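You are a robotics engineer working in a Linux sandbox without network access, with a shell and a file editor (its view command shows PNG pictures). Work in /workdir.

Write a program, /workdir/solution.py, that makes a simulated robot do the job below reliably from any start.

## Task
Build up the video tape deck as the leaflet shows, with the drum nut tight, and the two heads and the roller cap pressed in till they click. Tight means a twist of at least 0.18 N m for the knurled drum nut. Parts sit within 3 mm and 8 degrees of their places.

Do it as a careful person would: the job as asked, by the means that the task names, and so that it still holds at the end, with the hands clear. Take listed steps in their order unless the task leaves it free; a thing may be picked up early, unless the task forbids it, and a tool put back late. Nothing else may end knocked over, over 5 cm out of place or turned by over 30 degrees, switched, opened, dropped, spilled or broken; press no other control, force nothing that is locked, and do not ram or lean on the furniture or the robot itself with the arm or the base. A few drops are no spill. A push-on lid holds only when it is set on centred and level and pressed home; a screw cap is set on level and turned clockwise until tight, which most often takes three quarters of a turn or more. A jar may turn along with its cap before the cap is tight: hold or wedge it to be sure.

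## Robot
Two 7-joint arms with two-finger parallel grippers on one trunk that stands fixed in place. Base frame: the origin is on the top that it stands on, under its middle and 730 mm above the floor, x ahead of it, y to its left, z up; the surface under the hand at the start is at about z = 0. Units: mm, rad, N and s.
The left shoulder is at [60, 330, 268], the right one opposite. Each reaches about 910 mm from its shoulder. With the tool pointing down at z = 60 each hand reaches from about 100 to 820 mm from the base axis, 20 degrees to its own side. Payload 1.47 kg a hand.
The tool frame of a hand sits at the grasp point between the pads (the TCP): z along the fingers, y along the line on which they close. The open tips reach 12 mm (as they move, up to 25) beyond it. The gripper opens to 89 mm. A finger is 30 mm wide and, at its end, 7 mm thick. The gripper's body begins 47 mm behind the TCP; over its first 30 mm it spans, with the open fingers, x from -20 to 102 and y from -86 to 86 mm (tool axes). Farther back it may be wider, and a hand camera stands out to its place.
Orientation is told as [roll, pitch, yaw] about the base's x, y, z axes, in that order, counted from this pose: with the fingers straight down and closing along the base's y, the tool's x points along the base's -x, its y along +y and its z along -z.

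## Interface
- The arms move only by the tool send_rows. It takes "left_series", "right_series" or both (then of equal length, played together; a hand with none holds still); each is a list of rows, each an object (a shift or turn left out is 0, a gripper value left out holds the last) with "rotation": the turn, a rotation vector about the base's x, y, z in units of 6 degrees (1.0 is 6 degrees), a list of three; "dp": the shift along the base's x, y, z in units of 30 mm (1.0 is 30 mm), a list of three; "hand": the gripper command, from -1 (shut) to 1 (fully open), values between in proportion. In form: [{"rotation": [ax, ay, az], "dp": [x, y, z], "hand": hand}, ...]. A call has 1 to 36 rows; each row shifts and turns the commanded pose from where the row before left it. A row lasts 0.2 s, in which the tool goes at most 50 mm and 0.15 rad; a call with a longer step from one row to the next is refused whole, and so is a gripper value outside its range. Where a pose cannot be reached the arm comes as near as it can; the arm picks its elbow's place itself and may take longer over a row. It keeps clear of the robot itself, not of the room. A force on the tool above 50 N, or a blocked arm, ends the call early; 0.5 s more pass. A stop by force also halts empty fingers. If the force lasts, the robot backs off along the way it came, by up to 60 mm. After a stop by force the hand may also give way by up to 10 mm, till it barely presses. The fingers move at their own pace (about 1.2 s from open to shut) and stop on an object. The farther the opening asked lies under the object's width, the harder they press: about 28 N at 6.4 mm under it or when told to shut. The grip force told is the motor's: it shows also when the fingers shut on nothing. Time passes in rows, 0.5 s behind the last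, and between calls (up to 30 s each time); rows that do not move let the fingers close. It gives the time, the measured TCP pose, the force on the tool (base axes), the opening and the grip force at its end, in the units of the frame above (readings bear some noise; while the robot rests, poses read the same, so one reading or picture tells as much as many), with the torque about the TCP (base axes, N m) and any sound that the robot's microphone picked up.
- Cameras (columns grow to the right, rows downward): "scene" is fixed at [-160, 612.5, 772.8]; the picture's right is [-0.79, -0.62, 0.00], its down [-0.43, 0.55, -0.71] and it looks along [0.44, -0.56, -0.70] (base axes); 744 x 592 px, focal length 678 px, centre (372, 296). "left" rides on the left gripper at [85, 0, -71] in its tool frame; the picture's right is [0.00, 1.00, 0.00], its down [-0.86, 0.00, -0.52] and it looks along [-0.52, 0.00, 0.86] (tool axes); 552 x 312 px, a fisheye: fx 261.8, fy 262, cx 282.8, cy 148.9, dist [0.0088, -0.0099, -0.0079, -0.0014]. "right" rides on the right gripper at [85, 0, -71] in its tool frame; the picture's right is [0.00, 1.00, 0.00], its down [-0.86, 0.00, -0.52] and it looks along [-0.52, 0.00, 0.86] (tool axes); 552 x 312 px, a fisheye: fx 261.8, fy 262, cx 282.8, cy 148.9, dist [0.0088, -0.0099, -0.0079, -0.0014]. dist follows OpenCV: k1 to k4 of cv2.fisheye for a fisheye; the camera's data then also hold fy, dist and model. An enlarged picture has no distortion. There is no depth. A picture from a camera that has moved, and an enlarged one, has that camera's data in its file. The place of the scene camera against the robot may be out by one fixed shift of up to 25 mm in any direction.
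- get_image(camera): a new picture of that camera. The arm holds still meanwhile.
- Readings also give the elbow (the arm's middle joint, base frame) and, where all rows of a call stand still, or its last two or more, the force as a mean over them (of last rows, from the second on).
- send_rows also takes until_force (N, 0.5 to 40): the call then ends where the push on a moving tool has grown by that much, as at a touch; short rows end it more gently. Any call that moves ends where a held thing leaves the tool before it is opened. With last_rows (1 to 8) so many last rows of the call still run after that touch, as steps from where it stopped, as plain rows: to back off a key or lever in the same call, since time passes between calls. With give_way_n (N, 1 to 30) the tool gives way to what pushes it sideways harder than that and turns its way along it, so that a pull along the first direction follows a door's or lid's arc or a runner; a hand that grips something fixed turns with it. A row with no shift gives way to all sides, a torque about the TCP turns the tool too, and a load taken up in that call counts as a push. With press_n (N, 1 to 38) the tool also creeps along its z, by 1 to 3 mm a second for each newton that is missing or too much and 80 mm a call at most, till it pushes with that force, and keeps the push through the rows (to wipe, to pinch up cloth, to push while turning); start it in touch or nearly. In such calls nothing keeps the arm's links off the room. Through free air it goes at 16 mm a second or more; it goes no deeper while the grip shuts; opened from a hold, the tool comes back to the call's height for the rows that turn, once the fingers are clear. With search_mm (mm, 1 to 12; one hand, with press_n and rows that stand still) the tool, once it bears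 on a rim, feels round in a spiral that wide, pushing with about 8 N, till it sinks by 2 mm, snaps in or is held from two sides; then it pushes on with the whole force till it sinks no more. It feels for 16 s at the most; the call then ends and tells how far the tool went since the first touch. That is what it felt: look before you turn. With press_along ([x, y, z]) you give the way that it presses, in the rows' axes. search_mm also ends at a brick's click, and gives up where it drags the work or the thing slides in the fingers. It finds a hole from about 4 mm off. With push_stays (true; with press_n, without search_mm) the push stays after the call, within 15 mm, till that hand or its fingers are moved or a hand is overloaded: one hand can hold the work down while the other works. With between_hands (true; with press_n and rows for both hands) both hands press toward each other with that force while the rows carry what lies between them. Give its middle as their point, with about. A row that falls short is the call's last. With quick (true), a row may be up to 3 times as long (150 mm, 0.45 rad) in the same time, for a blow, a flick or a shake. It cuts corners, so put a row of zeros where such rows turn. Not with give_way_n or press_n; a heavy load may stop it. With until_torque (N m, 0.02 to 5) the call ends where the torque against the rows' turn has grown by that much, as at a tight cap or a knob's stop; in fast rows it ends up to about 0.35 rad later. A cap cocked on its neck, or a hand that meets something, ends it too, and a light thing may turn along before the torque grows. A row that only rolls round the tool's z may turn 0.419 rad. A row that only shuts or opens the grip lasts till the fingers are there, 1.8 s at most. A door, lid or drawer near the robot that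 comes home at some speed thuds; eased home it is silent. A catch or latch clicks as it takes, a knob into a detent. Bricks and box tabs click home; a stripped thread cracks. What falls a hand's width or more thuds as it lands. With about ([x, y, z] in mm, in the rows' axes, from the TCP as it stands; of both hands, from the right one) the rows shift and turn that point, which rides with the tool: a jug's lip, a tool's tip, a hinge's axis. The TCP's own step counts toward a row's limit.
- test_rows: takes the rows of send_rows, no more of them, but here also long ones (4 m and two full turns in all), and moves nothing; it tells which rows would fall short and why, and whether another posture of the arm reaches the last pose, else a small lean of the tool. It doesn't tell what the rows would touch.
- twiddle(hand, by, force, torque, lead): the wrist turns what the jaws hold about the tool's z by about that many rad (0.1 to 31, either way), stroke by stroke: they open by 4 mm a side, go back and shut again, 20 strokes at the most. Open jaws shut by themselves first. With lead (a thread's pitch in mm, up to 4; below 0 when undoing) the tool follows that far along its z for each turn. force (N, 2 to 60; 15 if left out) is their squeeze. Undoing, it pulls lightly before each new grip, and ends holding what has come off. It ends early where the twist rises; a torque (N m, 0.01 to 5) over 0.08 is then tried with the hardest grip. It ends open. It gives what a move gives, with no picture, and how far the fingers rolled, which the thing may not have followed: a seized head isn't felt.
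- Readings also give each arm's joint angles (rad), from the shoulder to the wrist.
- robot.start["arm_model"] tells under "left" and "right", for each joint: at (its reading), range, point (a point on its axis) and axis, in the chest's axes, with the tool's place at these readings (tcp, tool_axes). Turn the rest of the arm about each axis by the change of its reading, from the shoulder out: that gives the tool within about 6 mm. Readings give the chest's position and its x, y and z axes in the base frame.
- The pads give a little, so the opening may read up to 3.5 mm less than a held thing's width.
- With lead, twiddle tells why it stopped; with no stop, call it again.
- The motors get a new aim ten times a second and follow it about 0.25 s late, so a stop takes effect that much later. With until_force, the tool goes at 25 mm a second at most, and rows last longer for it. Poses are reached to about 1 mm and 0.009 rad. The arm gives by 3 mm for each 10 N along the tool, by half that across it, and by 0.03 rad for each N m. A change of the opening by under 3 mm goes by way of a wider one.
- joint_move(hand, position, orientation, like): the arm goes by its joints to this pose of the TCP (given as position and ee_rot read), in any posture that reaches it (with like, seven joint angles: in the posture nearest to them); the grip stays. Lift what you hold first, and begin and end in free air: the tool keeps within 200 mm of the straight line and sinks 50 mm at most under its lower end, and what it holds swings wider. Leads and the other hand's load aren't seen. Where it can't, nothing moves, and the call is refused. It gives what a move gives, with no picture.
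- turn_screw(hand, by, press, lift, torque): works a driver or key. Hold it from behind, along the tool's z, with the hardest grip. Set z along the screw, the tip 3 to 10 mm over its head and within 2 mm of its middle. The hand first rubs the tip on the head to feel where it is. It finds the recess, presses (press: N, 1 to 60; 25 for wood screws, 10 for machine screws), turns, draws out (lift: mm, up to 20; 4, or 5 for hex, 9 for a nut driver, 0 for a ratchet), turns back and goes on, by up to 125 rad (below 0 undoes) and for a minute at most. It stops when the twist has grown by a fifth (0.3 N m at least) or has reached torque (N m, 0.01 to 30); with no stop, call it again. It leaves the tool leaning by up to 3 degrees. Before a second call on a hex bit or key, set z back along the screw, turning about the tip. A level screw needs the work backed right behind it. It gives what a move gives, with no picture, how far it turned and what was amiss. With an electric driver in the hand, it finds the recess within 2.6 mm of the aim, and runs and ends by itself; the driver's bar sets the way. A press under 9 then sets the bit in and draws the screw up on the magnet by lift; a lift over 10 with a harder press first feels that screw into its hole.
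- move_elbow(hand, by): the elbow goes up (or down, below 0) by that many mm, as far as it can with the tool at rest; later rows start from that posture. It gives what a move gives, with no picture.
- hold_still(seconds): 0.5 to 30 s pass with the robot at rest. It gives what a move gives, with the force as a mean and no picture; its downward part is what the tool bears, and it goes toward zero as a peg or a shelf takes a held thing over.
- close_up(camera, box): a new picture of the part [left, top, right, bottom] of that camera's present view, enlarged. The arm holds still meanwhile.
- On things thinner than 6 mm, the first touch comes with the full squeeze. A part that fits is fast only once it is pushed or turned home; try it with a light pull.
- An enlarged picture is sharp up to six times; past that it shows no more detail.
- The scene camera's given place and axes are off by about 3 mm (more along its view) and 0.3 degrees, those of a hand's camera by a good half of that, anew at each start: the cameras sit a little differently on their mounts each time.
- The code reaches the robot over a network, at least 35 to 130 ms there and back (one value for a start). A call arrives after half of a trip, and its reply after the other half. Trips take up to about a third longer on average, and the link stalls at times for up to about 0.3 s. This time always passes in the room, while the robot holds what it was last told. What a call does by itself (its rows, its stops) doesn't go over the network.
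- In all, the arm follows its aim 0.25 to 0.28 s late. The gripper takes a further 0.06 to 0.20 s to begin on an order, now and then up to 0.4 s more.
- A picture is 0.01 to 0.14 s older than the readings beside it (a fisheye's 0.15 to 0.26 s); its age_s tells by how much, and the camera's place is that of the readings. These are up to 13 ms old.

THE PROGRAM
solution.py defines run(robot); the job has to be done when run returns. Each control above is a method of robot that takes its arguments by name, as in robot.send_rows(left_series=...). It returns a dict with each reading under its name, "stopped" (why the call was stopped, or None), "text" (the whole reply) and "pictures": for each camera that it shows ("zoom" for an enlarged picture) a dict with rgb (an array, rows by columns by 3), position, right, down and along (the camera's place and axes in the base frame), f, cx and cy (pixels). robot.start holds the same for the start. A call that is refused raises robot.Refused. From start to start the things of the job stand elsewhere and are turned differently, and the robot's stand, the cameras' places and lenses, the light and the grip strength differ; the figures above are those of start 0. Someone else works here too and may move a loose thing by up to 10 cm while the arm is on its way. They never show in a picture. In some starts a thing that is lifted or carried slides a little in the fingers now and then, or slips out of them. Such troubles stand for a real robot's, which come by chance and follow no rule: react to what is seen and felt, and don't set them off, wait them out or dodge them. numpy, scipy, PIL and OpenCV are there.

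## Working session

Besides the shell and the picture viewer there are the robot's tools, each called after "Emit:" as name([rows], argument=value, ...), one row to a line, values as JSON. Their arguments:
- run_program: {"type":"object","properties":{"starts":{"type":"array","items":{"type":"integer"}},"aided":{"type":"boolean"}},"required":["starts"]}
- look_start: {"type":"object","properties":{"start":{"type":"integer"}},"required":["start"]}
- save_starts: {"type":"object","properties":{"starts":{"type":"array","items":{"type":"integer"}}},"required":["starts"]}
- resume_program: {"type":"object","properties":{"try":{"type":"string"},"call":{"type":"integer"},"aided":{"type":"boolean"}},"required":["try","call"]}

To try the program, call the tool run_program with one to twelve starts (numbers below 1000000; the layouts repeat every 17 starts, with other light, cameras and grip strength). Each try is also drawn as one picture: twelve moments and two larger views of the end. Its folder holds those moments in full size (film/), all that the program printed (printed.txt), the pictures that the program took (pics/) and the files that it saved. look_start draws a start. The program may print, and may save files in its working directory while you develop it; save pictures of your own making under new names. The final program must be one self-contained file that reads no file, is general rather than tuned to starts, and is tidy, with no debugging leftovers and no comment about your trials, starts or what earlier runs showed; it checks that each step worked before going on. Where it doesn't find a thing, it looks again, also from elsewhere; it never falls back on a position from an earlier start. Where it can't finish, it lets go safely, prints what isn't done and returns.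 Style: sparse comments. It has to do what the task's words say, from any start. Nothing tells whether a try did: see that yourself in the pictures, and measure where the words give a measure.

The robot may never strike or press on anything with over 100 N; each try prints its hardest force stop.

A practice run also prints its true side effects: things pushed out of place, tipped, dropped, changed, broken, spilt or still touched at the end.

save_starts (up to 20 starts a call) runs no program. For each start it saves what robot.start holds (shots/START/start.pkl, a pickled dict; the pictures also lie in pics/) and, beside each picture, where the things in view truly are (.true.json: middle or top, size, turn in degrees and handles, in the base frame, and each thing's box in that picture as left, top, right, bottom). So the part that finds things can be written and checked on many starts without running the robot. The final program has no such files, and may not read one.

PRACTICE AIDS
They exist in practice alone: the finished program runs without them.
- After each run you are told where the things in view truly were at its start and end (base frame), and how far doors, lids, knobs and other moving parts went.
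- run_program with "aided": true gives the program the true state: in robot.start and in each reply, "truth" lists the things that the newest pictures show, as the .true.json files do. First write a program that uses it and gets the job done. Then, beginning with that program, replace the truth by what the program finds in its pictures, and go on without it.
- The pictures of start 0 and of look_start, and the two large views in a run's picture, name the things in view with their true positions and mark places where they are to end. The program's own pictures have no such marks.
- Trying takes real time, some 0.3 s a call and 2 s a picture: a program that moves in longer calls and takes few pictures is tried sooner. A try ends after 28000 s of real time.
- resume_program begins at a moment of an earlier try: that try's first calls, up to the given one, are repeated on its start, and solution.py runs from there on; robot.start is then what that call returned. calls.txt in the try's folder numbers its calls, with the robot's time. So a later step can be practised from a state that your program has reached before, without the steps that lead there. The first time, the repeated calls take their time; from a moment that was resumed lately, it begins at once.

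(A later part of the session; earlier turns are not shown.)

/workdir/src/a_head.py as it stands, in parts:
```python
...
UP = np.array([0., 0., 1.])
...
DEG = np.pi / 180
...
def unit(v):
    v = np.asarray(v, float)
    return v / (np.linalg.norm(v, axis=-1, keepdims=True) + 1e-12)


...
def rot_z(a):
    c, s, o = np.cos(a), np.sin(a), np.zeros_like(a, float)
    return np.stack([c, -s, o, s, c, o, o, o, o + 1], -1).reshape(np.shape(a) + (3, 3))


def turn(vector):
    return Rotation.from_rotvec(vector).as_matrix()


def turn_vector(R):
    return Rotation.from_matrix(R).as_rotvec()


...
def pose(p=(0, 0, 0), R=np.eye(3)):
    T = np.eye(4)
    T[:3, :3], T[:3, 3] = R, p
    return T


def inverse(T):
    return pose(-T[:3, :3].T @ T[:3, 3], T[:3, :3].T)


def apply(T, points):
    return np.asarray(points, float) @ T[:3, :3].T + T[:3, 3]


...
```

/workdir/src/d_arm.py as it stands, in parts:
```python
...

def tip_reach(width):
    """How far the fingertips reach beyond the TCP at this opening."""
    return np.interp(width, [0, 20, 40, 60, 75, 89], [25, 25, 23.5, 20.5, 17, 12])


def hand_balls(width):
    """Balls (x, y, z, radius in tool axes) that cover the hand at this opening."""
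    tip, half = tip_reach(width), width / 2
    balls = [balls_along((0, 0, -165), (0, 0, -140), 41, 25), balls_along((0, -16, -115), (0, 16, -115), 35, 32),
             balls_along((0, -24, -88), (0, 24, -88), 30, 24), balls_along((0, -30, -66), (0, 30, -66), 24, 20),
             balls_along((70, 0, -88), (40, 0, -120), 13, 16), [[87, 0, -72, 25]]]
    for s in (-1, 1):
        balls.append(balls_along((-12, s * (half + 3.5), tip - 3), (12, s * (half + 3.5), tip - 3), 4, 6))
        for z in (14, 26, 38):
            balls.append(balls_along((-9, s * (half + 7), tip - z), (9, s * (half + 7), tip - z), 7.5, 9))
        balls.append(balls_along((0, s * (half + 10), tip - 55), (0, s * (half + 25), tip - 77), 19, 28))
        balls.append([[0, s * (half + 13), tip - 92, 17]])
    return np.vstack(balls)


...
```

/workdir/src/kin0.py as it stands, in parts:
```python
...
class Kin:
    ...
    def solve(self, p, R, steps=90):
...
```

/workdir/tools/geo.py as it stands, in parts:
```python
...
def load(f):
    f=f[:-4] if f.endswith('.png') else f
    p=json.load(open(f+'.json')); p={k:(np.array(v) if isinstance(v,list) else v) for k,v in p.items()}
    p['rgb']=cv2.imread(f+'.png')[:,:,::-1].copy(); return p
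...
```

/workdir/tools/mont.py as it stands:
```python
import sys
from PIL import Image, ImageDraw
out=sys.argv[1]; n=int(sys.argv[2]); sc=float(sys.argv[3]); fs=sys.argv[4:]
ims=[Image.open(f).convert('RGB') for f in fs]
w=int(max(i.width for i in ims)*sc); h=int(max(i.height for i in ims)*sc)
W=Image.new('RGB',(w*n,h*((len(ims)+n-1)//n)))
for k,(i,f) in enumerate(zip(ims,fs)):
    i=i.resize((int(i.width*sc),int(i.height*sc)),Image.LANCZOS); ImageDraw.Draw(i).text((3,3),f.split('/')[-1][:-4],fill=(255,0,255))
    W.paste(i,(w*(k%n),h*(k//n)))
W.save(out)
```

View /workdir/out/leaflet.png

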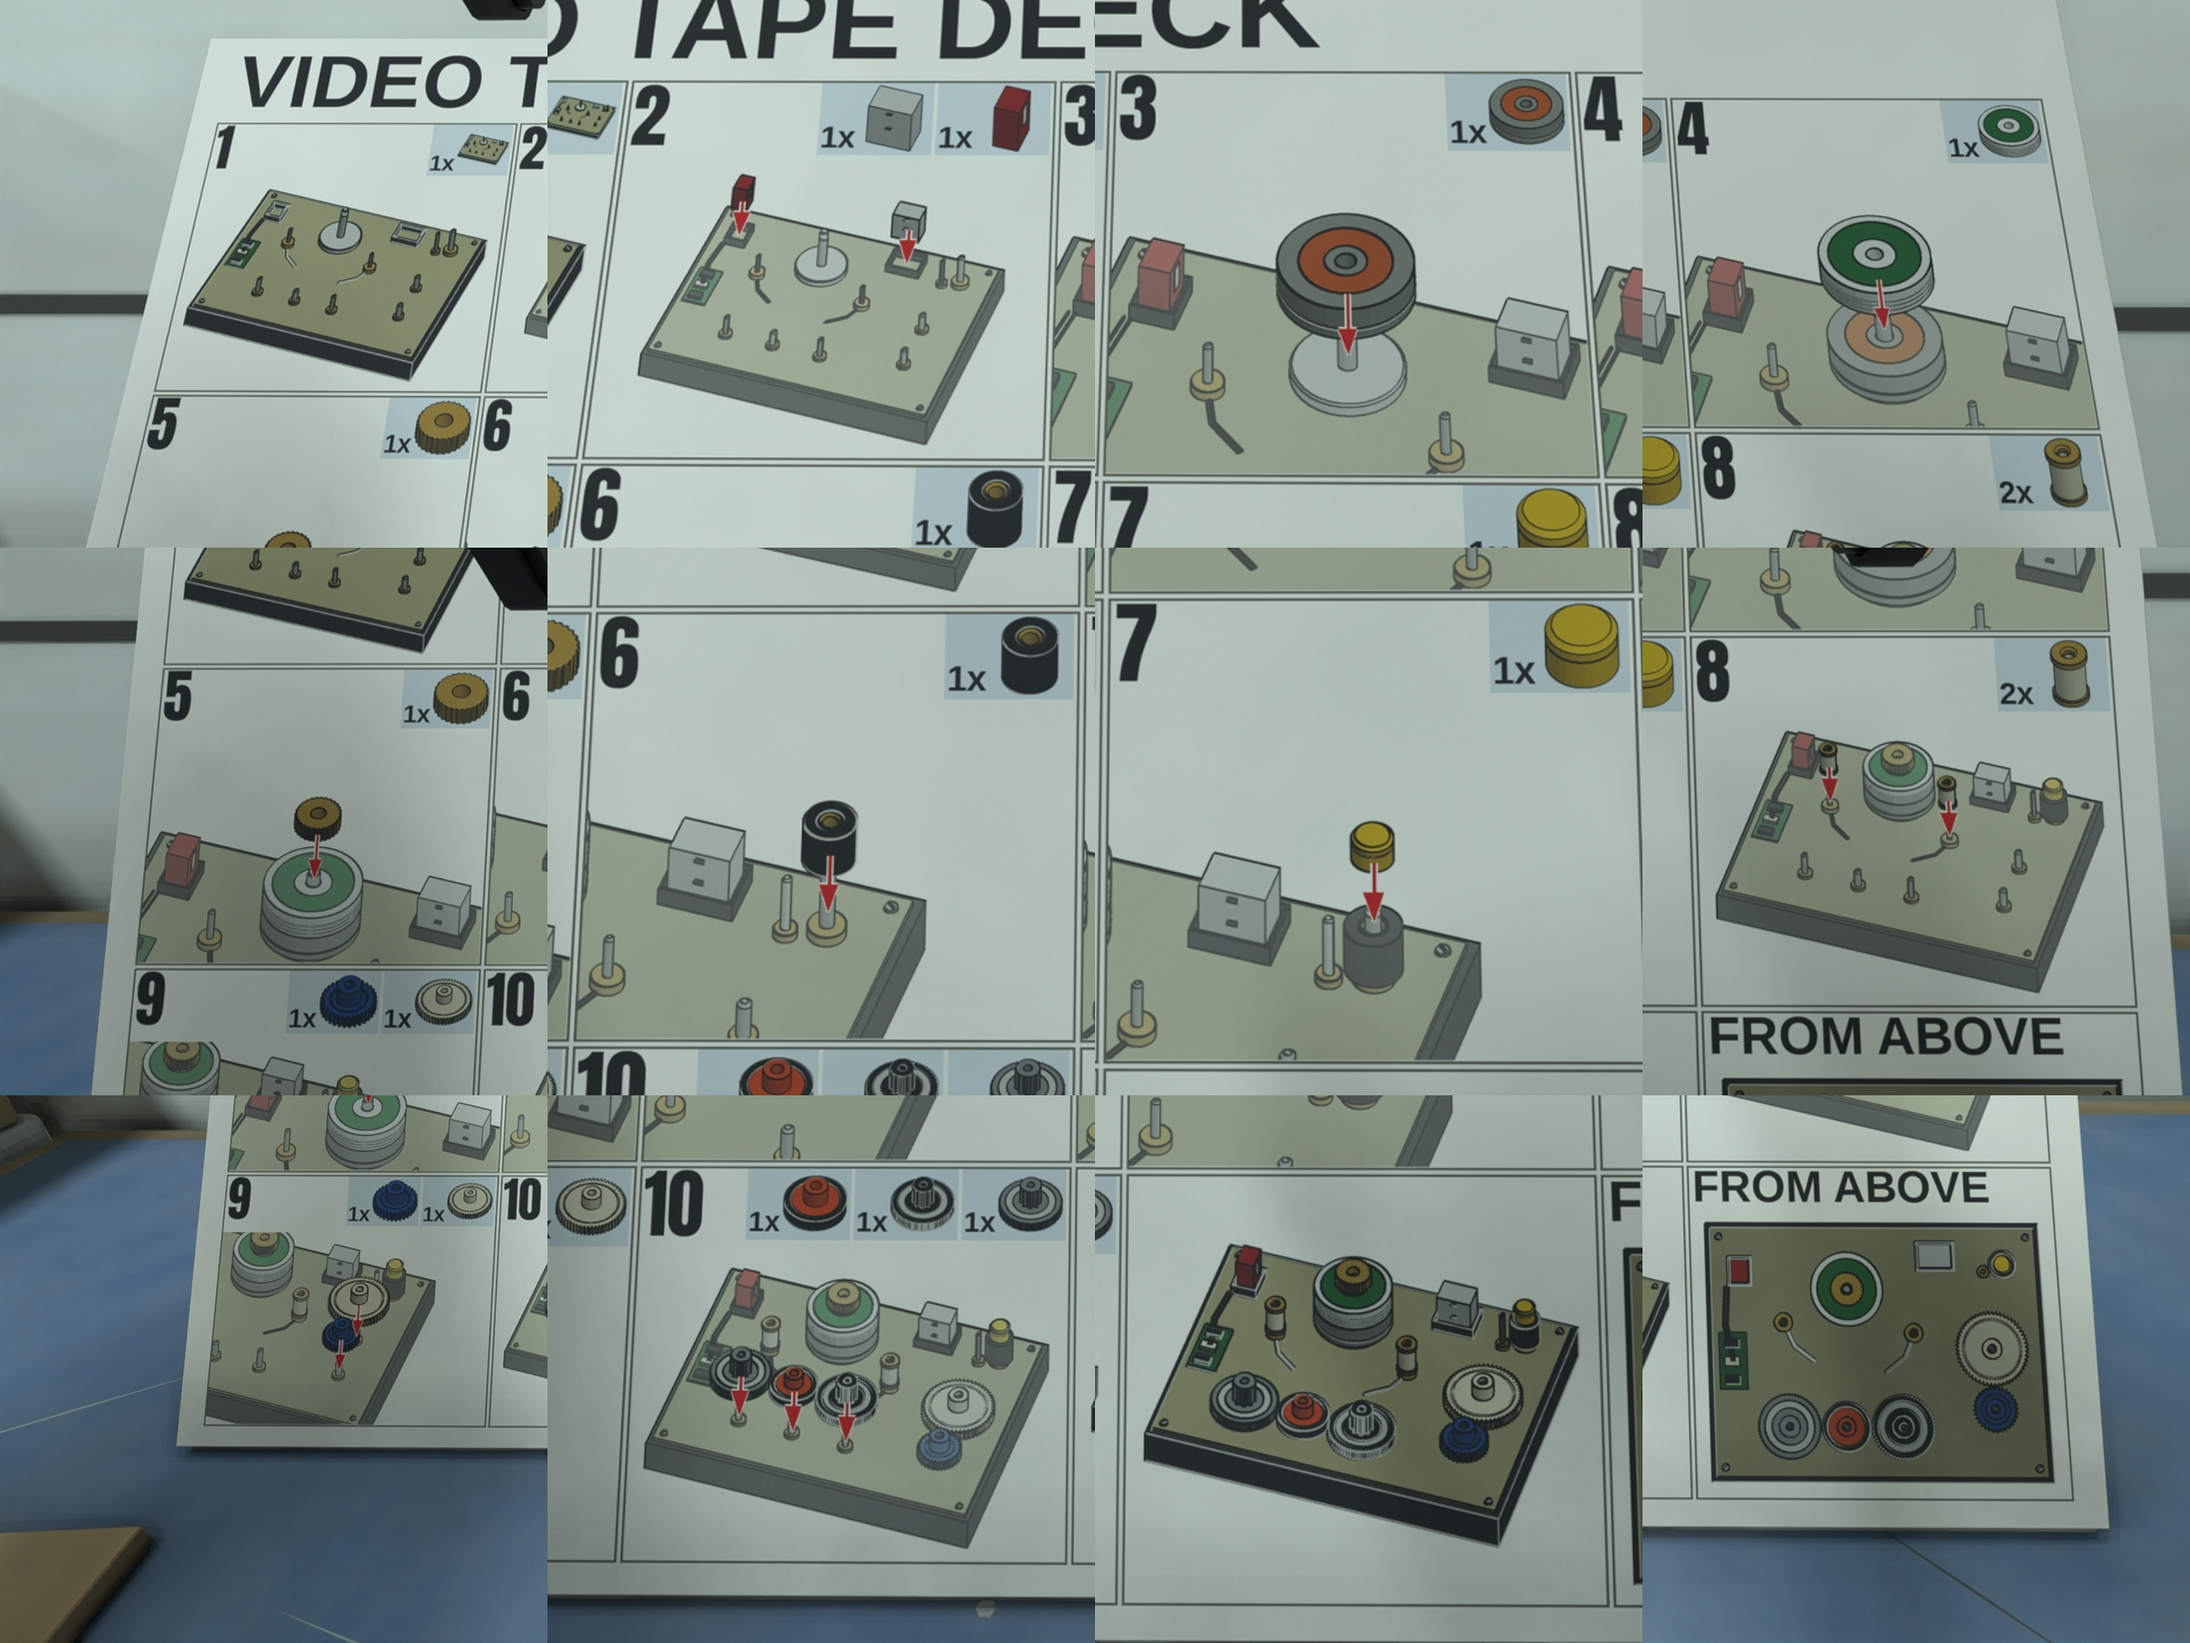

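```bash
cd /workdir; python3 - <<'E'
import json,glob
for f in sorted(glob.glob('runs/006_start12/p0*.json')):
    p=json.load(open(f)); print(f[-9:-5],p['cam'],p['tag'],'f=%.0f'%p['f'],[round(x) for x in p['position']],end=' | ')
print()
p=json.load(open('runs/006_start12/p001.json')); print(json.dumps(p['truth'])[:1800])
E
python3 tools/mont.py out/m.png 2 1 runs/006_start12/p001.png runs/006_start12/p009.png
```

```text
p000 left deck f=262 [369, 9, 364] | p001 left deck f=437 [369, 9, 364] | p002 left deckpart f=1341 [369, 9, 364] | p003 left deckpart f=1364 [369, 9, 364] | p004 left deckpart f=1394 [369, 9, 364] | p005 left deckpart f=1408 [369, 9, 364] | p006 left deckpart f=1346 [369, 9, 364] | p007 left deckpart f=1354 [369, 9, 364] | p008 left deck f=262 [406, -137, 294] | p009 left deck f=377 [406, -137, 294] | p010 left deckpart f=1440 [406, -137, 294] | p011 left deckpart f=1401 [406, -137, 294] | p012 left deckpart f=1284 [406, -137, 294] | p013 left deckpart f=1242 [406, -137, 294] | p014 left deckpart f=1049 [406, -137, 294] | p015 left deckpart f=1000 [406, -137, 294] | p016 left deck f=262 [528, -14, 294] | p017 left deck f=377 [528, -14, 294] | p018 left deckpart f=1346 [528, -15, 294] | p019 left deckpart f=1127 [528, -15, 294] | p020 left deckpart f=1368 [528, -15, 294] | p021 left deckpart f=1162 [528, -15, 294] | p022 left deckpart f=1287 [528, -15, 294] | p023 left deckpart f=1076 [528, -15, 294] | p024 left deck f=262 [406, 158, 294] | p025 left deck f=377 [406, 158, 294] | p026 left deckpart f=1036 [406, 158, 294] | p027 left deckpart f=1005 [406, 158, 294] | p028 left deckpart f=1278 [406, 159, 294] | p029 left deckpart f=1250 [406, 159, 294] | p030 left deckpart f=1434 [406, 159, 294] | p031 left deckpart f=1408 [406, 159, 294] | p032 left deck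 f=262 [208, 11, 280] | p033 left deck f=378 [208, 11, 280] | p034 left deckpart f=1094 [208, 11, 280] | p035 left deckpart f=1342 [208, 11, 280] | p036 left deckpart f=1149 [208, 11, 280] | p037 left deckpart f=1387 [208, 11, 280] | p038 left deckpart f=1081 [208, 11, 280] | p039 left deckpart f=1328 [208, 11, 280] | p040 left dull lower drum f=1185 [267, 300, 224] | p041 left dull lower drum f=1184 [336, 194, 178] | p042 left green-topped head drum f=1179 [338, 118, 177] | p043 left white guide roller f=2059 [435, 310, 173] | p044 left knurled drum nut f=1992 [358, 313, 167] | p045 left red erase head f=1872 [210, 271, 230] | p046 left red erase head f=1866 [245, 162, 184] | p047 left silver sound head f=1869 [206, 150, 214] | p048 left silver sound head f=1869 [169, 52, 169] | p049 right deck f=262 [368, 12, 365] | p050 right deck f=437 [368, 12, 365] | p051 right large white gear f=1233 [404, -299, 226] | p052 right large white gear f=1232 [306, -279, 179] | p053 right small blue gear f=1763 [220, -299, 180] | p054 right grey reel table f=1328 [162, -252, 183] | p055 right black reel table f=1324 [164, -25, 220] | p056 right black reel table f=1320 [57, -93, 173] | p057 right orange clutch wheel f=1612 [340, -215, 177] | p058 right rubber pinch roller f=2059 [176, -213, 217] | p059 right rubber pinch roller f=2059 [131, -125, 171] | p060 right yellow roller cap f=2059 [266, -311, 176] | 
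[{"name": "video tape deck", "centre": [380.0, 11.0, 42.0], "size": [270.0, 200.0, 83.0], "yaw": -92.0, "tilt": 0, "foot_top_z": [0.0, 83.0]}, {"name": "large white gear", "centre": [438.0, -313.0, 19.0], "size": [55.0, 55.0, 20.0], "yaw": 36.0, "tilt": 0, "foot_top_z": [9.0, 29.0]}, {"name": "small blue gear", "centre": [297.0, -411.0, 19.0], "size": [33.0, 33.0, 20.0], "yaw": 173.0, "tilt": 0, "foot_top_z": [9.0, 29.0]}, {"name": "grey reel table", "centre": [225.0, -372.0, 22.0], "size": [50.0, 50.0, 26.0], "yaw": 142.0, "tilt": 0, "foot_top_z": [9.0, 35.0]}, {"name": "black reel table", "centre": [187.0, -55.0, 13.0], "size": [50.0, 50.0, 26.0], "yaw": 46.0, "tilt": 0, "foot_top_z": [0.0, 26.0]}, {"name": "orange clutch wheel", "centre": [476.0, -218.0, 16.0], "size": [38.0, 38.0, 20.0], "yaw": 44.0, "tilt": 20, "foot_top_z": [-3.0, 35.0]}, {"name": "dull lower drum", "centre": [295.0, 323.0, 18.0], "size": [58.0, 58.0, 18.0], "yaw": 12.0, "tilt": 0, "foot_top_z": [9.0, 27.0]}, {"name": "green-topped head drum", "centre": [441.0, 204.0, 17.0], "size": [58.0, 58.0, 16.0], "yaw": -114.0, "tilt": 0, "foot_top_z": [9.0, 25.0]}, {"name": "white guide roller", "centre": [513.0, 419.0, 13.0], "size": [15.0, 15.0, 25.0], "yaw": 30.0, "tilt": 0, "foot_top_z": [0.0, 25.0]}, {"name": "white guide roller", "centre": [532.0, 255.0, 13.0], "size": [15.0, 15.0, 25.0], "yaw": -70.0, "tilt": 0, "foot_top_z": [0.0, 25.0]}, {"name": "rubber pinch roller", "centre": [203.0, -240.0, 10.0], "size": [22.0, 21.0, 22.0], "yaw": -97.0, "tilt": 90, "foot_top_z": [-4.0, 25.0]}, {"name": "knurled drum nut", "centre": [360.0, 448.0, 7.0], "size": [27.0, 26.0, 14.0], "yaw": 107.0, "tilt": 0, "foot_top_z": [0.0, 14.0]}, {"name": "red erase head", "centre": [236.0, 296.0, 24.0], "size": [14.0, 18.0
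```

View /workdir/out/m.png

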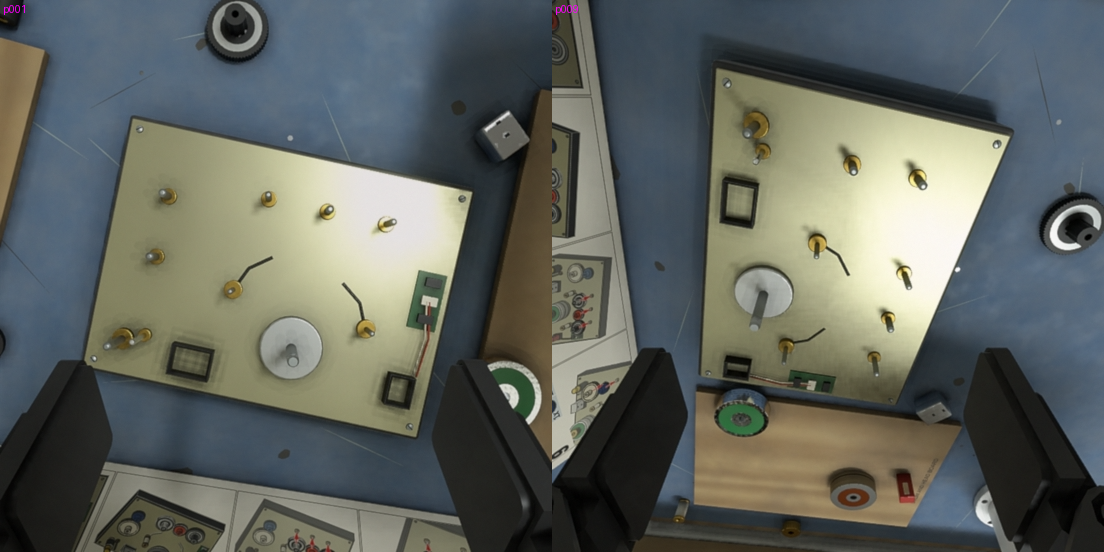

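```bash
cd /workdir; python3 tools/mont.py out/m.png 3 1 runs/006_start12/p01{0,1,2,9}.png runs/006_start12/p03{0,4}.png
```

```text
(no output)
```

View /workdir/out/m.png

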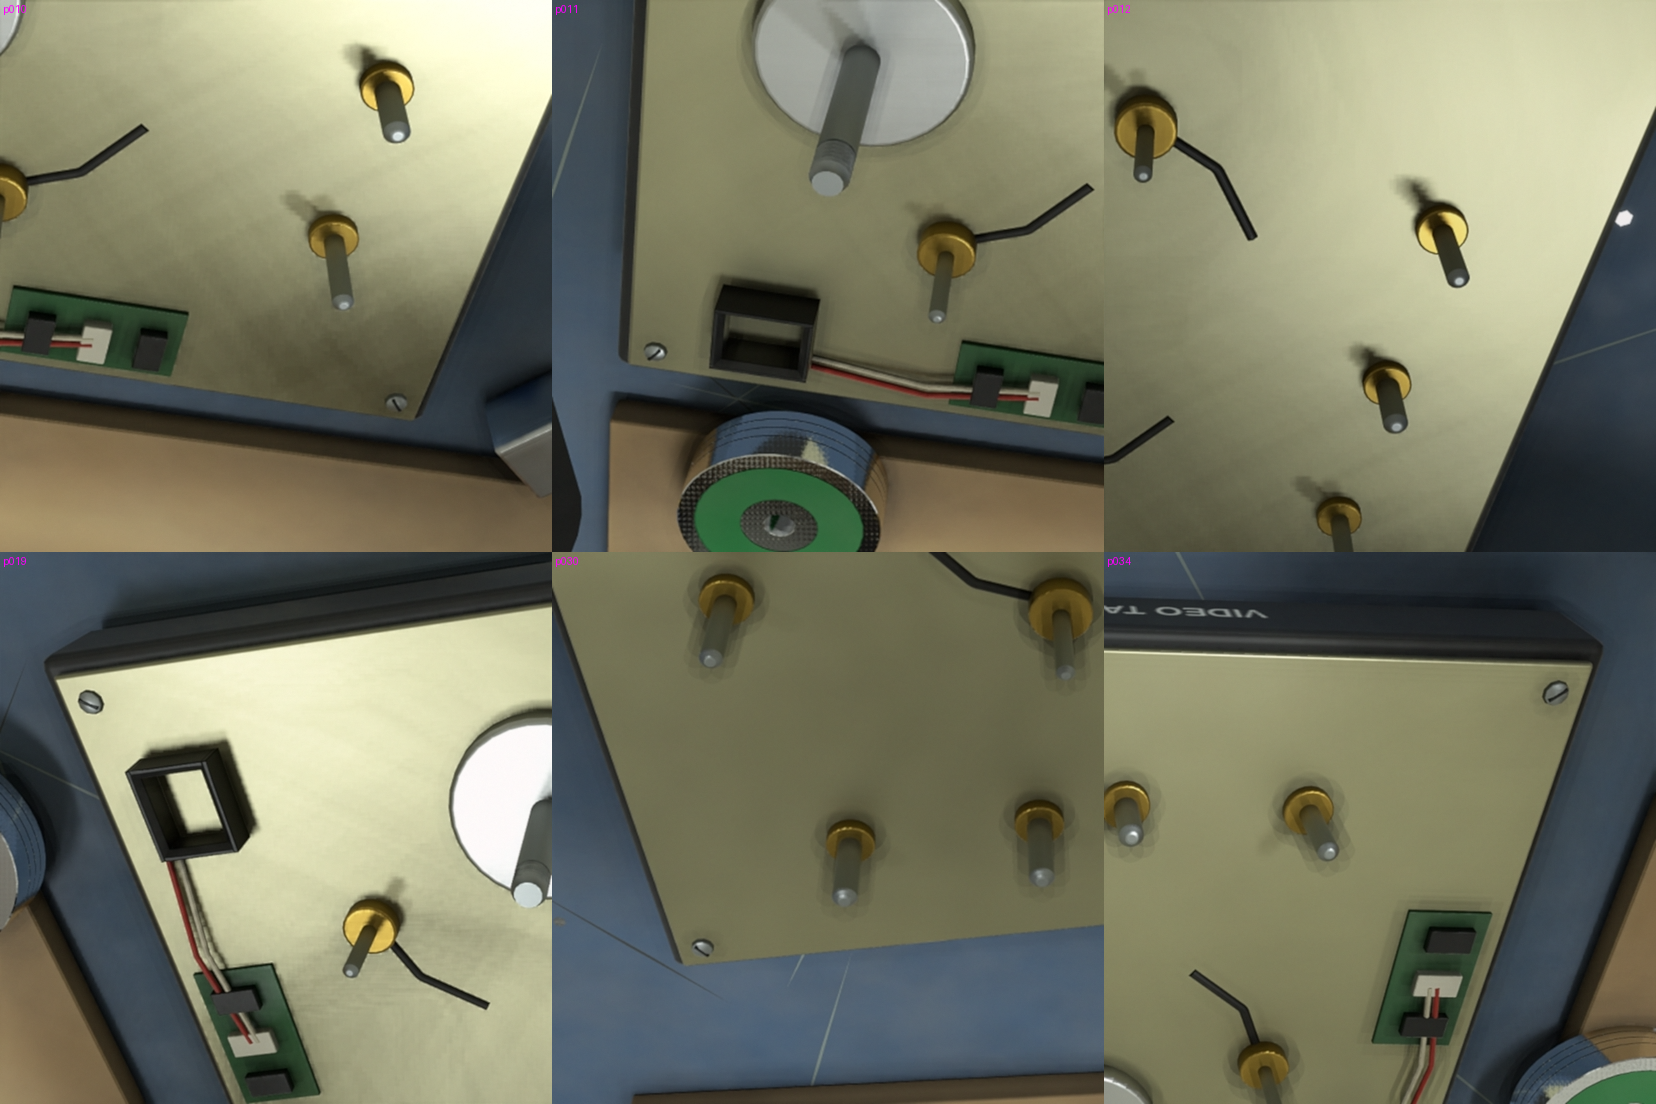

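```bash
cd /workdir; cat > src/b_shape.py <<'E'
# ---------------------------------------------------------------- shapes and pictures

CAMERA_ON_TOOL = pose([85, 0, -71], np.array([[0, -.856, -.517], [1, 0, 0], [0, -.517, .856]]))


def tip_reach(width):
    """How far the fingertips reach beyond the TCP at this opening."""
    return np.interp(width, [0, 20, 40, 60, 75, 89], [25, 25, 23.5, 20.5, 17, 12])


def circle(radius, count):
    a = (np.arange(count) + .5) * 2 * np.pi / count
    return radius * np.stack([np.cos(a), np.sin(a), 0 * a], 1)


class Shape:
    """A thing made of upright cylinders (x, y, r, z0, z1, colour), blocks (low, high, colour) and drawn lines."""

    def __init__(self, rounds=(), blocks=(), lines=(), gap=1.5):
        self.rounds = np.array([r[:5] for r in rounds], float).reshape(-1, 5)
        self.blocks = np.array([b[:2] for b in blocks], float).reshape(-1, 2, 3)
        self.colours = np.array([r[5] for r in rounds] + [b[2] for b in blocks])
        self.gap = gap
        points, tangents, lines = [np.zeros((0, 3))], [np.zeros((0, 3))], list(lines)
        for x, y, r, z0, z1 in self.rounds:
            ring = circle(1, max(12, int(2 * np.pi * r / gap)))
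            for z in (z0, z1) if z1 - z0 > .9 else (z1 if z1 > 0 else z0,):
                points.append(ring * r + [x, y, z])
                tangents.append(np.cross(UP, ring))
        for low, high in self.blocks:
            for k in np.flatnonzero(high - low > .9):
                for a in {tuple(np.where(pick, high, low)) for pick in np.ndindex(2, 2, 2) if not pick[k]}:
                    lines.append((a, np.where(np.arange(3) == k, high, a)))
        for a, b in lines:
            a, b = np.array(a, float), np.array(b, float)
            count = int(np.linalg.norm(b - a) / gap) + 1
            points.append(a + (b - a) * (np.arange(count)[:, None] + .5) / count)
            tangents.append(np.tile(unit(b - a), (count, 1)))
        self.points, self.tangents = np.vstack(points), np.vstack(tangents)

    def cast(self, eye, rays):
        """For each ray from eye: the multiple of it at which it meets the shape, and which piece it meets."""
        rays = np.where(abs(rays) < 1e-9, 1e-9, rays)[:, None]
        x, y, r, z0, z1 = self.rounds.T
        a = rays[..., 0] ** 2 + rays[..., 1] ** 2
        b = (rays[..., 0] * (x - eye[0]) + rays[..., 1] * (y - eye[1])) / a
        square = b * b - ((x - eye[0]) ** 2 + (y - eye[1]) ** 2 - r * r) / a
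        root = np.where(square > 0, np.sqrt(abs(square)), -1)
        t0, t1 = (z0 - eye[2]) / rays[..., 2], (z1 - eye[2]) / rays[..., 2]
        s0, s1 = (self.blocks[:, 0] - eye) / rays, (self.blocks[:, 1] - eye) / rays
        enter = np.c_[np.maximum(b - root, np.minimum(t0, t1)), np.minimum(s0, s1).max(-1)]
        leave = np.c_[np.minimum(b + root, np.maximum(t0, t1)), np.maximum(s0, s1).min(-1)]
        enter[(leave < enter) | (enter < 0)] = np.inf
        return enter.min(1), enter.argmin(1)

    def hides(self, eye, points):
        rays = points - eye
        return self.cast(eye, rays)[0] < 1 - .35 / np.linalg.norm(rays, axis=1)

    def edges(self, eye):
        """Points and directions of the edges and outlines that show from eye."""
        points, tangents = [self.points], [self.tangents]
        for x, y, r, z0, z1 in self.rounds:
            away = np.hypot(eye[0] - x, eye[1] - y)
            count = int((z1 - z0) * away / np.hypot(away, eye[2] - z0) / self.gap + .3)
            if away > r and count:
                for a in np.arctan2(eye[1] - y, eye[0] - x) + np.array([-1, 1]) * np.arccos(r / away):
                    z = z0 + (z1 - z0) * (np.arange(count) + .5) / count
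                    points.append(np.c_[0 * z + x + (r + .01) * np.cos(a), 0 * z + y + (r + .01) * np.sin(a), z])
                    tangents.append(np.tile(UP, (count, 1)))
        points, tangents = np.vstack(points), np.vstack(tangents)
        shown = ~self.hides(eye, points) & (np.linalg.norm(np.cross(tangents, unit(points - eye)), axis=1) > .3)
        return points[shown], tangents[shown]


def finger_shape(width):
    tip, half = tip_reach(width), width / 2
    blocks = []
    for s in (-1, 1):
        for inner, outer, wide, z0, z1 in ((-.5, 9, 16.5, tip - 12, tip + 1.5), (-.5, 16, 17, tip - 62, tip - 8)):
            y0, y1 = sorted((s * (half + inner), s * (half + outer)))
            blocks.append(((-wide, y0, z0), (wide, y1, z1), 'black'))
    return Shape(blocks=blocks + [((-24, -half - 45, -110), (24, half + 45, tip - 50), 'black')], gap=1e3)


class View:
    """An enlarged picture of a hand's camera."""

    def __init__(self, picture, tool, width, mount=np.eye(4)):
        self.rgb = np.asarray(picture['rgb'])
        self.f, self.centre = picture['f'], np.array([picture['cx'], picture['cy']]) - .5
        self.given = pose(picture['position'], Rotation.from_matrix(
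            np.transpose([picture['right'], picture['down'], picture['along']])).as_matrix())
        self.T, self.tool = self.given @ mount, tool
        self.covers = [(finger_shape(width), tool)]
        self.tone = cv2.GaussianBlur(np.log(self.rgb.astype(np.float32) + 25), (0, 0), .9)

    @property
    def eye(self):
        return self.T[:3, 3]

    def project(self, points):
        v = (points - self.eye) @ self.T[:3, :3]
        return self.centre + self.f * v[..., :2] / np.maximum(v[..., 2:], 1e-3)

    def rays(self, pixels):
        v = (pixels - self.centre) / self.f
        return np.concatenate([v, np.ones_like(v[..., :1])], -1) @ self.T[:3, :3].T

    def on_level(self, pixels, z):
        rays = self.rays(np.asarray(pixels, float))
        return self.eye + rays * (z - self.eye[2]) / np.minimum(rays[..., 2:], -1e-3)

    def pixel_size(self, point):
        return max((point - self.eye) @ self.T[:3, 2], 1) / self.f

    def shows(self, points, border=3):
        pixels = self.project(points)
        shown = ((pixels > border) & (pixels < np.array(self.rgb.shape[1::-1]) - 1 - border)).all(-1)
        for shape, T in self.covers:
            back = inverse(T)
            shown[shown] = ~shape.hides(apply(back, self.eye), apply(back, points[shown]))
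        return shown

    def edges(self, shape, T):
        """The shape's edge points and their directions, in its own axes, that this picture shows."""
        points, tangents = shape.edges(apply(inverse(T), self.eye))
        shown = self.shows(apply(T, points))
        return points[shown], tangents[shown]

    def profiles(self, points, tangents, steps):
        """Each edge's normal in the picture, and the contrast found at these steps (pixels) along it."""
        pixels = self.project(points)
        along = unit(self.project(points + .1 * tangents) - pixels)
        normals = along[:, ::-1] * [1, -1]
        at = pixels[:, None] + steps[:, None] * normals[:, None]
        across = sample(self.tone, at + normals[:, None]) - sample(self.tone, at - normals[:, None])
        beside = sample(self.tone, at + along[:, None]) - sample(self.tone, at - along[:, None])
        return normals, np.maximum(np.sqrt((across ** 2).mean(-1)) - 1.2 * np.sqrt((beside ** 2).mean(-1)), 0)

    def nearest_edges(self, points, tangents, reach):
        """Normals, offsets (pixels) and weights of the picture's edges that best answer to these."""
        step = max(.5, reach / 10)
        steps = np.arange(-int(2 * reach / step) - 2, int(2 * reach / step) + 3) * step
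        normals, contrast = self.profiles(points, tangents, steps)
        before, here, after = contrast[:, :-2], contrast[:, 1:-1], contrast[:, 2:]
        offsets = steps[1:-1] + step * .5 * (after - before) / np.maximum(2 * here - before - after, 1e-6)
        worth = (here >= before) & (here > after)
        worth = worth * here ** 2 / (here ** 2 + .07 ** 2) * np.exp(-.5 * np.minimum((offsets / reach) ** 2, 50))
        best = np.arange(len(points)), worth.argmax(1)
        return normals, np.where(worth[best] > 0, offsets[best], 0), worth[best]

    def pull(self, points, normals):
        """How each point's offset along its normal changes as the point shifts."""
        v = (points - self.eye) @ self.T[:3, :3]
        return np.c_[normals, -(normals * v[:, :2]).sum(1) / v[:, 2]] * (self.f / v[:, 2:]) @ self.T[:3, :3].T


def sample(image, pixels):
    grid = np.ascontiguousarray(pixels, np.float32)
    return cv2.remap(image, grid, None, cv2.INTER_LINEAR, borderMode=cv2.BORDER_REPLICATE)


def nudge(T, step):
    return pose(T[:3, 3] + step[:3], turn(step[3:6]) @ T[:3, :3])


def edge_equations(shape, T, view, edges, reach):
    """Weighted rows that tie a small motion of the shape to the edges in the picture."""
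    points, tangents = apply(T, edges[0]), edges[1] @ T[:3, :3].T
    size = view.pixel_size(T[:3, 3])
    normals, offsets, worth = view.nearest_edges(points, tangents, max(reach / size, 1.))
    pull = view.pull(points, normals)
    weights = np.sqrt(worth) * size / np.hypot(.6 * reach + .3, 2 * size)
    return np.c_[pull, np.cross(points - T[:3, 3], pull)] * weights[:, None], offsets * weights, points


def fit(shape, T, views, slack, reaches=(2.5, 2, 1.5, 1.1, .8, .6, .45, .3, .3), axes=np.eye(3)):
    """The pose near T at which the shape's edges lie on those in the views; slack holds it to T along axes."""
    start, both = T, np.kron(np.eye(2), axes.T) / np.array(slack, float)[:, None]
    for count, reach in enumerate(reaches):
        if count % 3 == 0:
            edges = [view.edges(shape, T) for view in views]
        rows, sides = [both], [both @ np.r_[start[:3, 3] - T[:3, 3], turn_vector(start[:3, :3] @ T[:3, :3].T)]]
        for view, shown in zip(views, edges):
            if len(shown[0]):
                a, b, _ = edge_equations(shape, T, view, shown, reach)
                rows.append(a)
                sides.append(b)
        a = np.vstack(rows)
        T = nudge(T, np.linalg.solve(a.T @ a, a.T @ np.concatenate(sides)))
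    return T


def edge_support(shape, T, view):
    """The share of the shape's edges that the picture bears out, and how many it could show."""
    points, tangents = view.edges(shape, T)
    if len(points) < 8:
        return 0., len(points)
    reach = max(.4 / view.pixel_size(T[:3, 3]), 1.)
    return view.nearest_edges(apply(T, points), tangents @ T[:3, :3].T, reach)[2].mean(), len(points)


E
sed -i '/^CAMERA_ON_TOOL/d' src/d_arm.py
python3 - <<'E'
s=open('/workdir/src/d_arm.py').read()
a=s.index('def tip_reach'); b=s.index('def hand_balls')
open('/workdir/src/d_arm.py','w').write(s[:a]+s[b:])
E
cat > tools/lib.py <<'E'
import sys,json,glob,os,time
W='/workdir/'
for _f in sorted(glob.glob(W+'src/[a-e]_*.py')): exec(compile(open(_f).read(),_f,'exec'))
np.set_printoptions(precision=2,suppress=True,linewidth=200)
def loadv(f,mount=np.eye(4)):
    f=f[:-4] if f.endswith('.png') else f[:-5] if f.endswith('.json') else f
    p=json.load(open(f+'.json')); p['rgb']=cv2.imread(f+'.png')[:,:,::-1].copy()
    h=p['cam']; v=View(p,np.array(p['left' if h=='left' else 'right_']),p['lw' if h=='left' else 'rw'],mount); v.p=p; v.name=f; return v
def overlay(v,items,scale=1,crop=None):
    im=cv2.resize(v.rgb,None,fx=scale,fy=scale,interpolation=cv2.INTER_CUBIC)
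    for sh,T in items:
        P,_=v.edges(sh,T)
        for u in (v.project(apply(T,P))+.5)*scale-.5: cv2.circle(im,(int(u[0]*16),int(u[1]*16)),10,(255,0,255),-1,cv2.LINE_AA,4)
    if crop is not None:
        X,size=crop; u=(v.project(np.array(X))+.5)*scale; h=size/2/v.pixel_size(np.array(X))*scale
        im=cv2.getRectSubPix(im,(int(2*h),int(2*h)),tuple(map(float,u)))
    return im
def save(ims,n,f=W+'out/m.png',size=None,labels=None):
    if size: ims=[cv2.resize(i,(size,size*i.shape[0]//i.shape[1]),interpolation=cv2.INTER_AREA) for i in ims]
    h=max(i.shape[0] for i in ims); w=max(i.shape[1] for i in ims); M=np.zeros((h*((len(ims)+n-1)//n),w*n,3),np.uint8)
    for k,i in enumerate(ims):
        i=np.ascontiguousarray(i)
        if labels: cv2.putText(i,str(labels[k]),(2,11),0,.38,(255,255,0),1,cv2.LINE_AA)
        M[h*(k//n):h*(k//n)+i.shape[0],w*(k%n):w*(k%n)+i.shape[1]]=i
    cv2.imwrite(f,M[:,:,::-1])
E
cat > tools/deck0.py <<'E'
exec(open('/workdir/tools/lib.py').read())
V=[loadv('runs/006_start12/p%03d'%i) for i in range(40) if i%8]
T=pose((380,11,0),rot_z(-92*DEG))
def score(sh):
    s=n=0
    for v in V:
        P,t=v.edges(sh,T)
        if len(P)<4: continue
        s+=v.nearest_edges(apply(T,P),t@T[:3,:3].T,.7/v.pixel_size(T[:3,3]))[2].sum(); n+=len(P)
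    return s/max(n,1)
for name,(x,y),r,zs in [('seat',(-24,54),25,range(30,50)),('guide',(-78,27),7.5,range(30,50)),('guide',(30,18),7.5,range(30,50)),('gear',(93,5.5),6,range(30,50)),('reel',(-76,-56),6,range(30,50))]:
    R=[]
    for z in zs:
        k=(364-z)/340
        for dx in(-1,0,1):
          for dy in(-1,0,1):
            X,Y=x*k+dx,(y+11)*k-11+dy
            R.append((score(Shape([(X,Y,r*k,z-.1,z,'a')],gap=3)),X,Y,z,r*k))
    R.sort(reverse=True); print(name,np.array(R[:3]).tolist().__repr__()[:0],np.array(R[:3]).ravel())
E
time python3 tools/deck0.py
```

```text
seat  [  0.57 -21.59  49.18  44.    23.53   0.56 -21.66  49.37  43.    23.6    0.53 -21.52  48.99  45.    23.46]
guide  [  0.41 -73.41  23.76  44.     7.06   0.41 -73.18  23.65  45.     7.04   0.4  -73.64  23.88  43.     7.08]
guide  [ 0.47 29.5  15.55 41.    7.12  0.45 28.5  15.55 41.    7.12  0.45 29.41 15.46 42.    7.1 ]
gear  [ 0.44 89.62  3.72 40.    5.72  0.43 89.9   3.77 39.    5.74  0.4  89.35  3.67 41.    5.7 ]
reel  [  0.37 -71.2  -54.75  41.     5.7    0.37 -71.42 -54.88  40.     5.72   0.35 -71.65 -55.01  39.     5.74]
real	0m13.937s
user	0m13.685s
sys	0m0.292s
```

```bash
cd /workdir; cat > tools/deck1.py <<'E'
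exec(open('/workdir/tools/lib.py').read())
V=[loadv('runs/006_start12/p%03d'%i) for i in range(40) if i%8]
T=pose((380,11,0),rot_z(-92*DEG)); M=np.eye(4)
Z=38
C={'seat':[-21.6,49.2,44,23.5],'g1':[-73,23.7,43,7],'g2':[29.3,15.5,43,7],'pinch':[101,68,43,8],'capst':[85.5,63,42,5],'white':[89,4,41,5.7],'blue':[89,-41,41,5.7],'grey':[-71.3,-54.8,41,5.7],'clutch':[-27.5,-54.8,41,5.7],'black':[16.8,-54.8,41,5.7],
 's1':[-123,90,39,3.3],'s2':[120,90,39,3.3],'s3':[-123,-85,39,3.3],'s4':[120,-85,39,3.3]}
Rr={'plate':[-129,-91,127,96,38],'erase':[-117,51,-97,75,48],'sound':[33,62,64,86,48],'pcb':[-125,-26,-104,17,39]}
def pts(k,p):
    if len(p)==4:
        ring=circle(1,36 if p[3]<12 else 80); P=ring*p[3]+p[:3]; B=np.zeros((len(P),4,3)); B[:,:3]=np.eye(3); B[:,3]=ring
        return P,np.cross(UP,ring),B
    P=[];t=[];B=[]
    for j in range(4):
        n=30 if k=='plate' else 14; s=(np.arange(n)+1)/(n+1); ax=j%2; Q=np.zeros((n,3)); Q[:,ax]=p[j]; Q[:,1-ax]=p[1-ax]+s*(p[3-ax]-p[1-ax]); Q[:,2]=p[4]
        b=np.zeros((n,5,3)); b[:,j,ax]=1; b[:,4,2]=1; P.append(Q); t.append(np.tile(np.eye(3)[1-ax],(n,1))); B.append(b)
    return np.vstack(P),np.vstack(t),np.vstack(B)
F={k:np.array(v,float) for k,v in {**C,**Rr}.items()}
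def adjust(F,reaches,mount=True):
  global M
  for reach in reaches:
    idx={};n=6
    for k,p in F.items(): idx[k]=slice(n,n+len(p)); n+=len(p)
    H=np.eye(n)*.05; g=np.zeros(n); pr=np.array([2,2,2,.003,.003,.003])*(1 if mount else 1e-4); H[:6,:6]=np.diag(1/pr**2); g[:6]=-np.r_[M[:3,3],turn_vector(M[:3,:3])]/pr**2
    sup={k:[] for k in F}
    occ=Shape([(*F[k][:2],2.5 if k!='seat' else 4,40,62 if k!='seat' else 80,'a') for k in C if k[0]!='s' or k=='seat'])
    for v in V:
        v.T=v.given@M
        for k,p in F.items():
            P,t,B=pts(k,p); ok=v.shows(apply(T,P))
            if k[-3:]!='tip': ok&=~occ.hides(apply(inverse(T),v.eye),P)
            if ok.sum()<3: continue
            X=apply(T,P[ok]); size=v.pixel_size(X.mean(0)); nr,off,w=v.nearest_edges(X,t[ok]@T[:3,:3].T,max(reach/size,1)); pull=v.pull(X,nr)
            A=np.zeros((len(X),n)); A[:,idx[k]]=np.einsum('npj,nj->np',B[ok],pull@T[:3,:3]); pc=pull@v.T[:3,:3]; Xc=apply(inverse(v.T),X); A[:,:3]=-pc; A[:,3:6]=-np.cross(Xc,pc)
            W_=w*size**2/(reach*.6+2*size)**2; H+=(A*W_[:,None]).T@A; g+=A.T@(W_*off); sup[k]+=list(w)
    d=np.linalg.solve(H,g); M=M@pose(d[:3],turn(d[3:6]))
    for k in F: F[k]+=d[idx[k]]
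  for k in F: print(k,F[k],'%.2f'%np.mean(sup[k]))
  print('mount',M[:3,3],turn_vector(M[:3,:3])/DEG)
if __name__=='__main__':
  adjust(F,[2]*4+[1.2]*4+[.7]*4+[.4]*6)
  import pickle; pickle.dump((F,M),open('out/deckfit.pkl','wb'))
  ims=[]
  for i in (9,10,11,19,20,34):
    v=[x for x in V if x.name.endswith('%03d'%i)][0]; im=v.rgb.copy()
    for k,p in F.items():
        for u in v.project(apply(T,pts(k,p)[0])): cv2.circle(im,(int(u[0]*16),int(u[1]*16)),8,(255,0,255),-1,cv2.LINE_AA,4)
    ims.append(im)
  save(ims,3)
E
time python3 tools/deck1.py
```

```text
seat [-22.29  49.2   38.14  23.63] 0.69
g1 [-74.85  22.79  38.19   6.77] 0.63
g2 [29.55 14.8  38.22  6.89] 0.66
pinch [103.87  68.82  38.     7.85] 0.57
capst [88.22 62.72 37.21  4.97] 0.56
white [91.67  2.68 36.14  5.99] 0.64
blue [ 91.57 -43.51  36.15   6.04] 0.55
grey [-72.9  -57.33  36.13   6.06] 0.58
clutch [-27.72 -57.27  36.23   6.08] 0.65
black [ 17.36 -57.3   36.31   6.01] 0.62
s1 [-126.63   92.18   33.3     4.9 ] 0.37
s2 [126.9   92.71  32.47   4.34] 0.36
s3 [-125.23  -88.91   33.69    2.69] 0.51
s4 [123.57 -88.19  34.37   2.8 ] 0.53
plate [-131.53  -95.15  130.64   96.98   32.89] 0.78
erase [-118.73   50.93  -99.84   74.56   42.11] 0.68
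sound [33.72 63.05 65.4  86.76 42.66] 0.69
pcb [-127.04  -29.58 -104.61   14.82   34.12] 0.75
mount [ 1.81 -2.57 -1.96] [-0.02 -0.35 -0.05]
real	0m7.919s
user	0m7.855s
sys	0m0.228s
```

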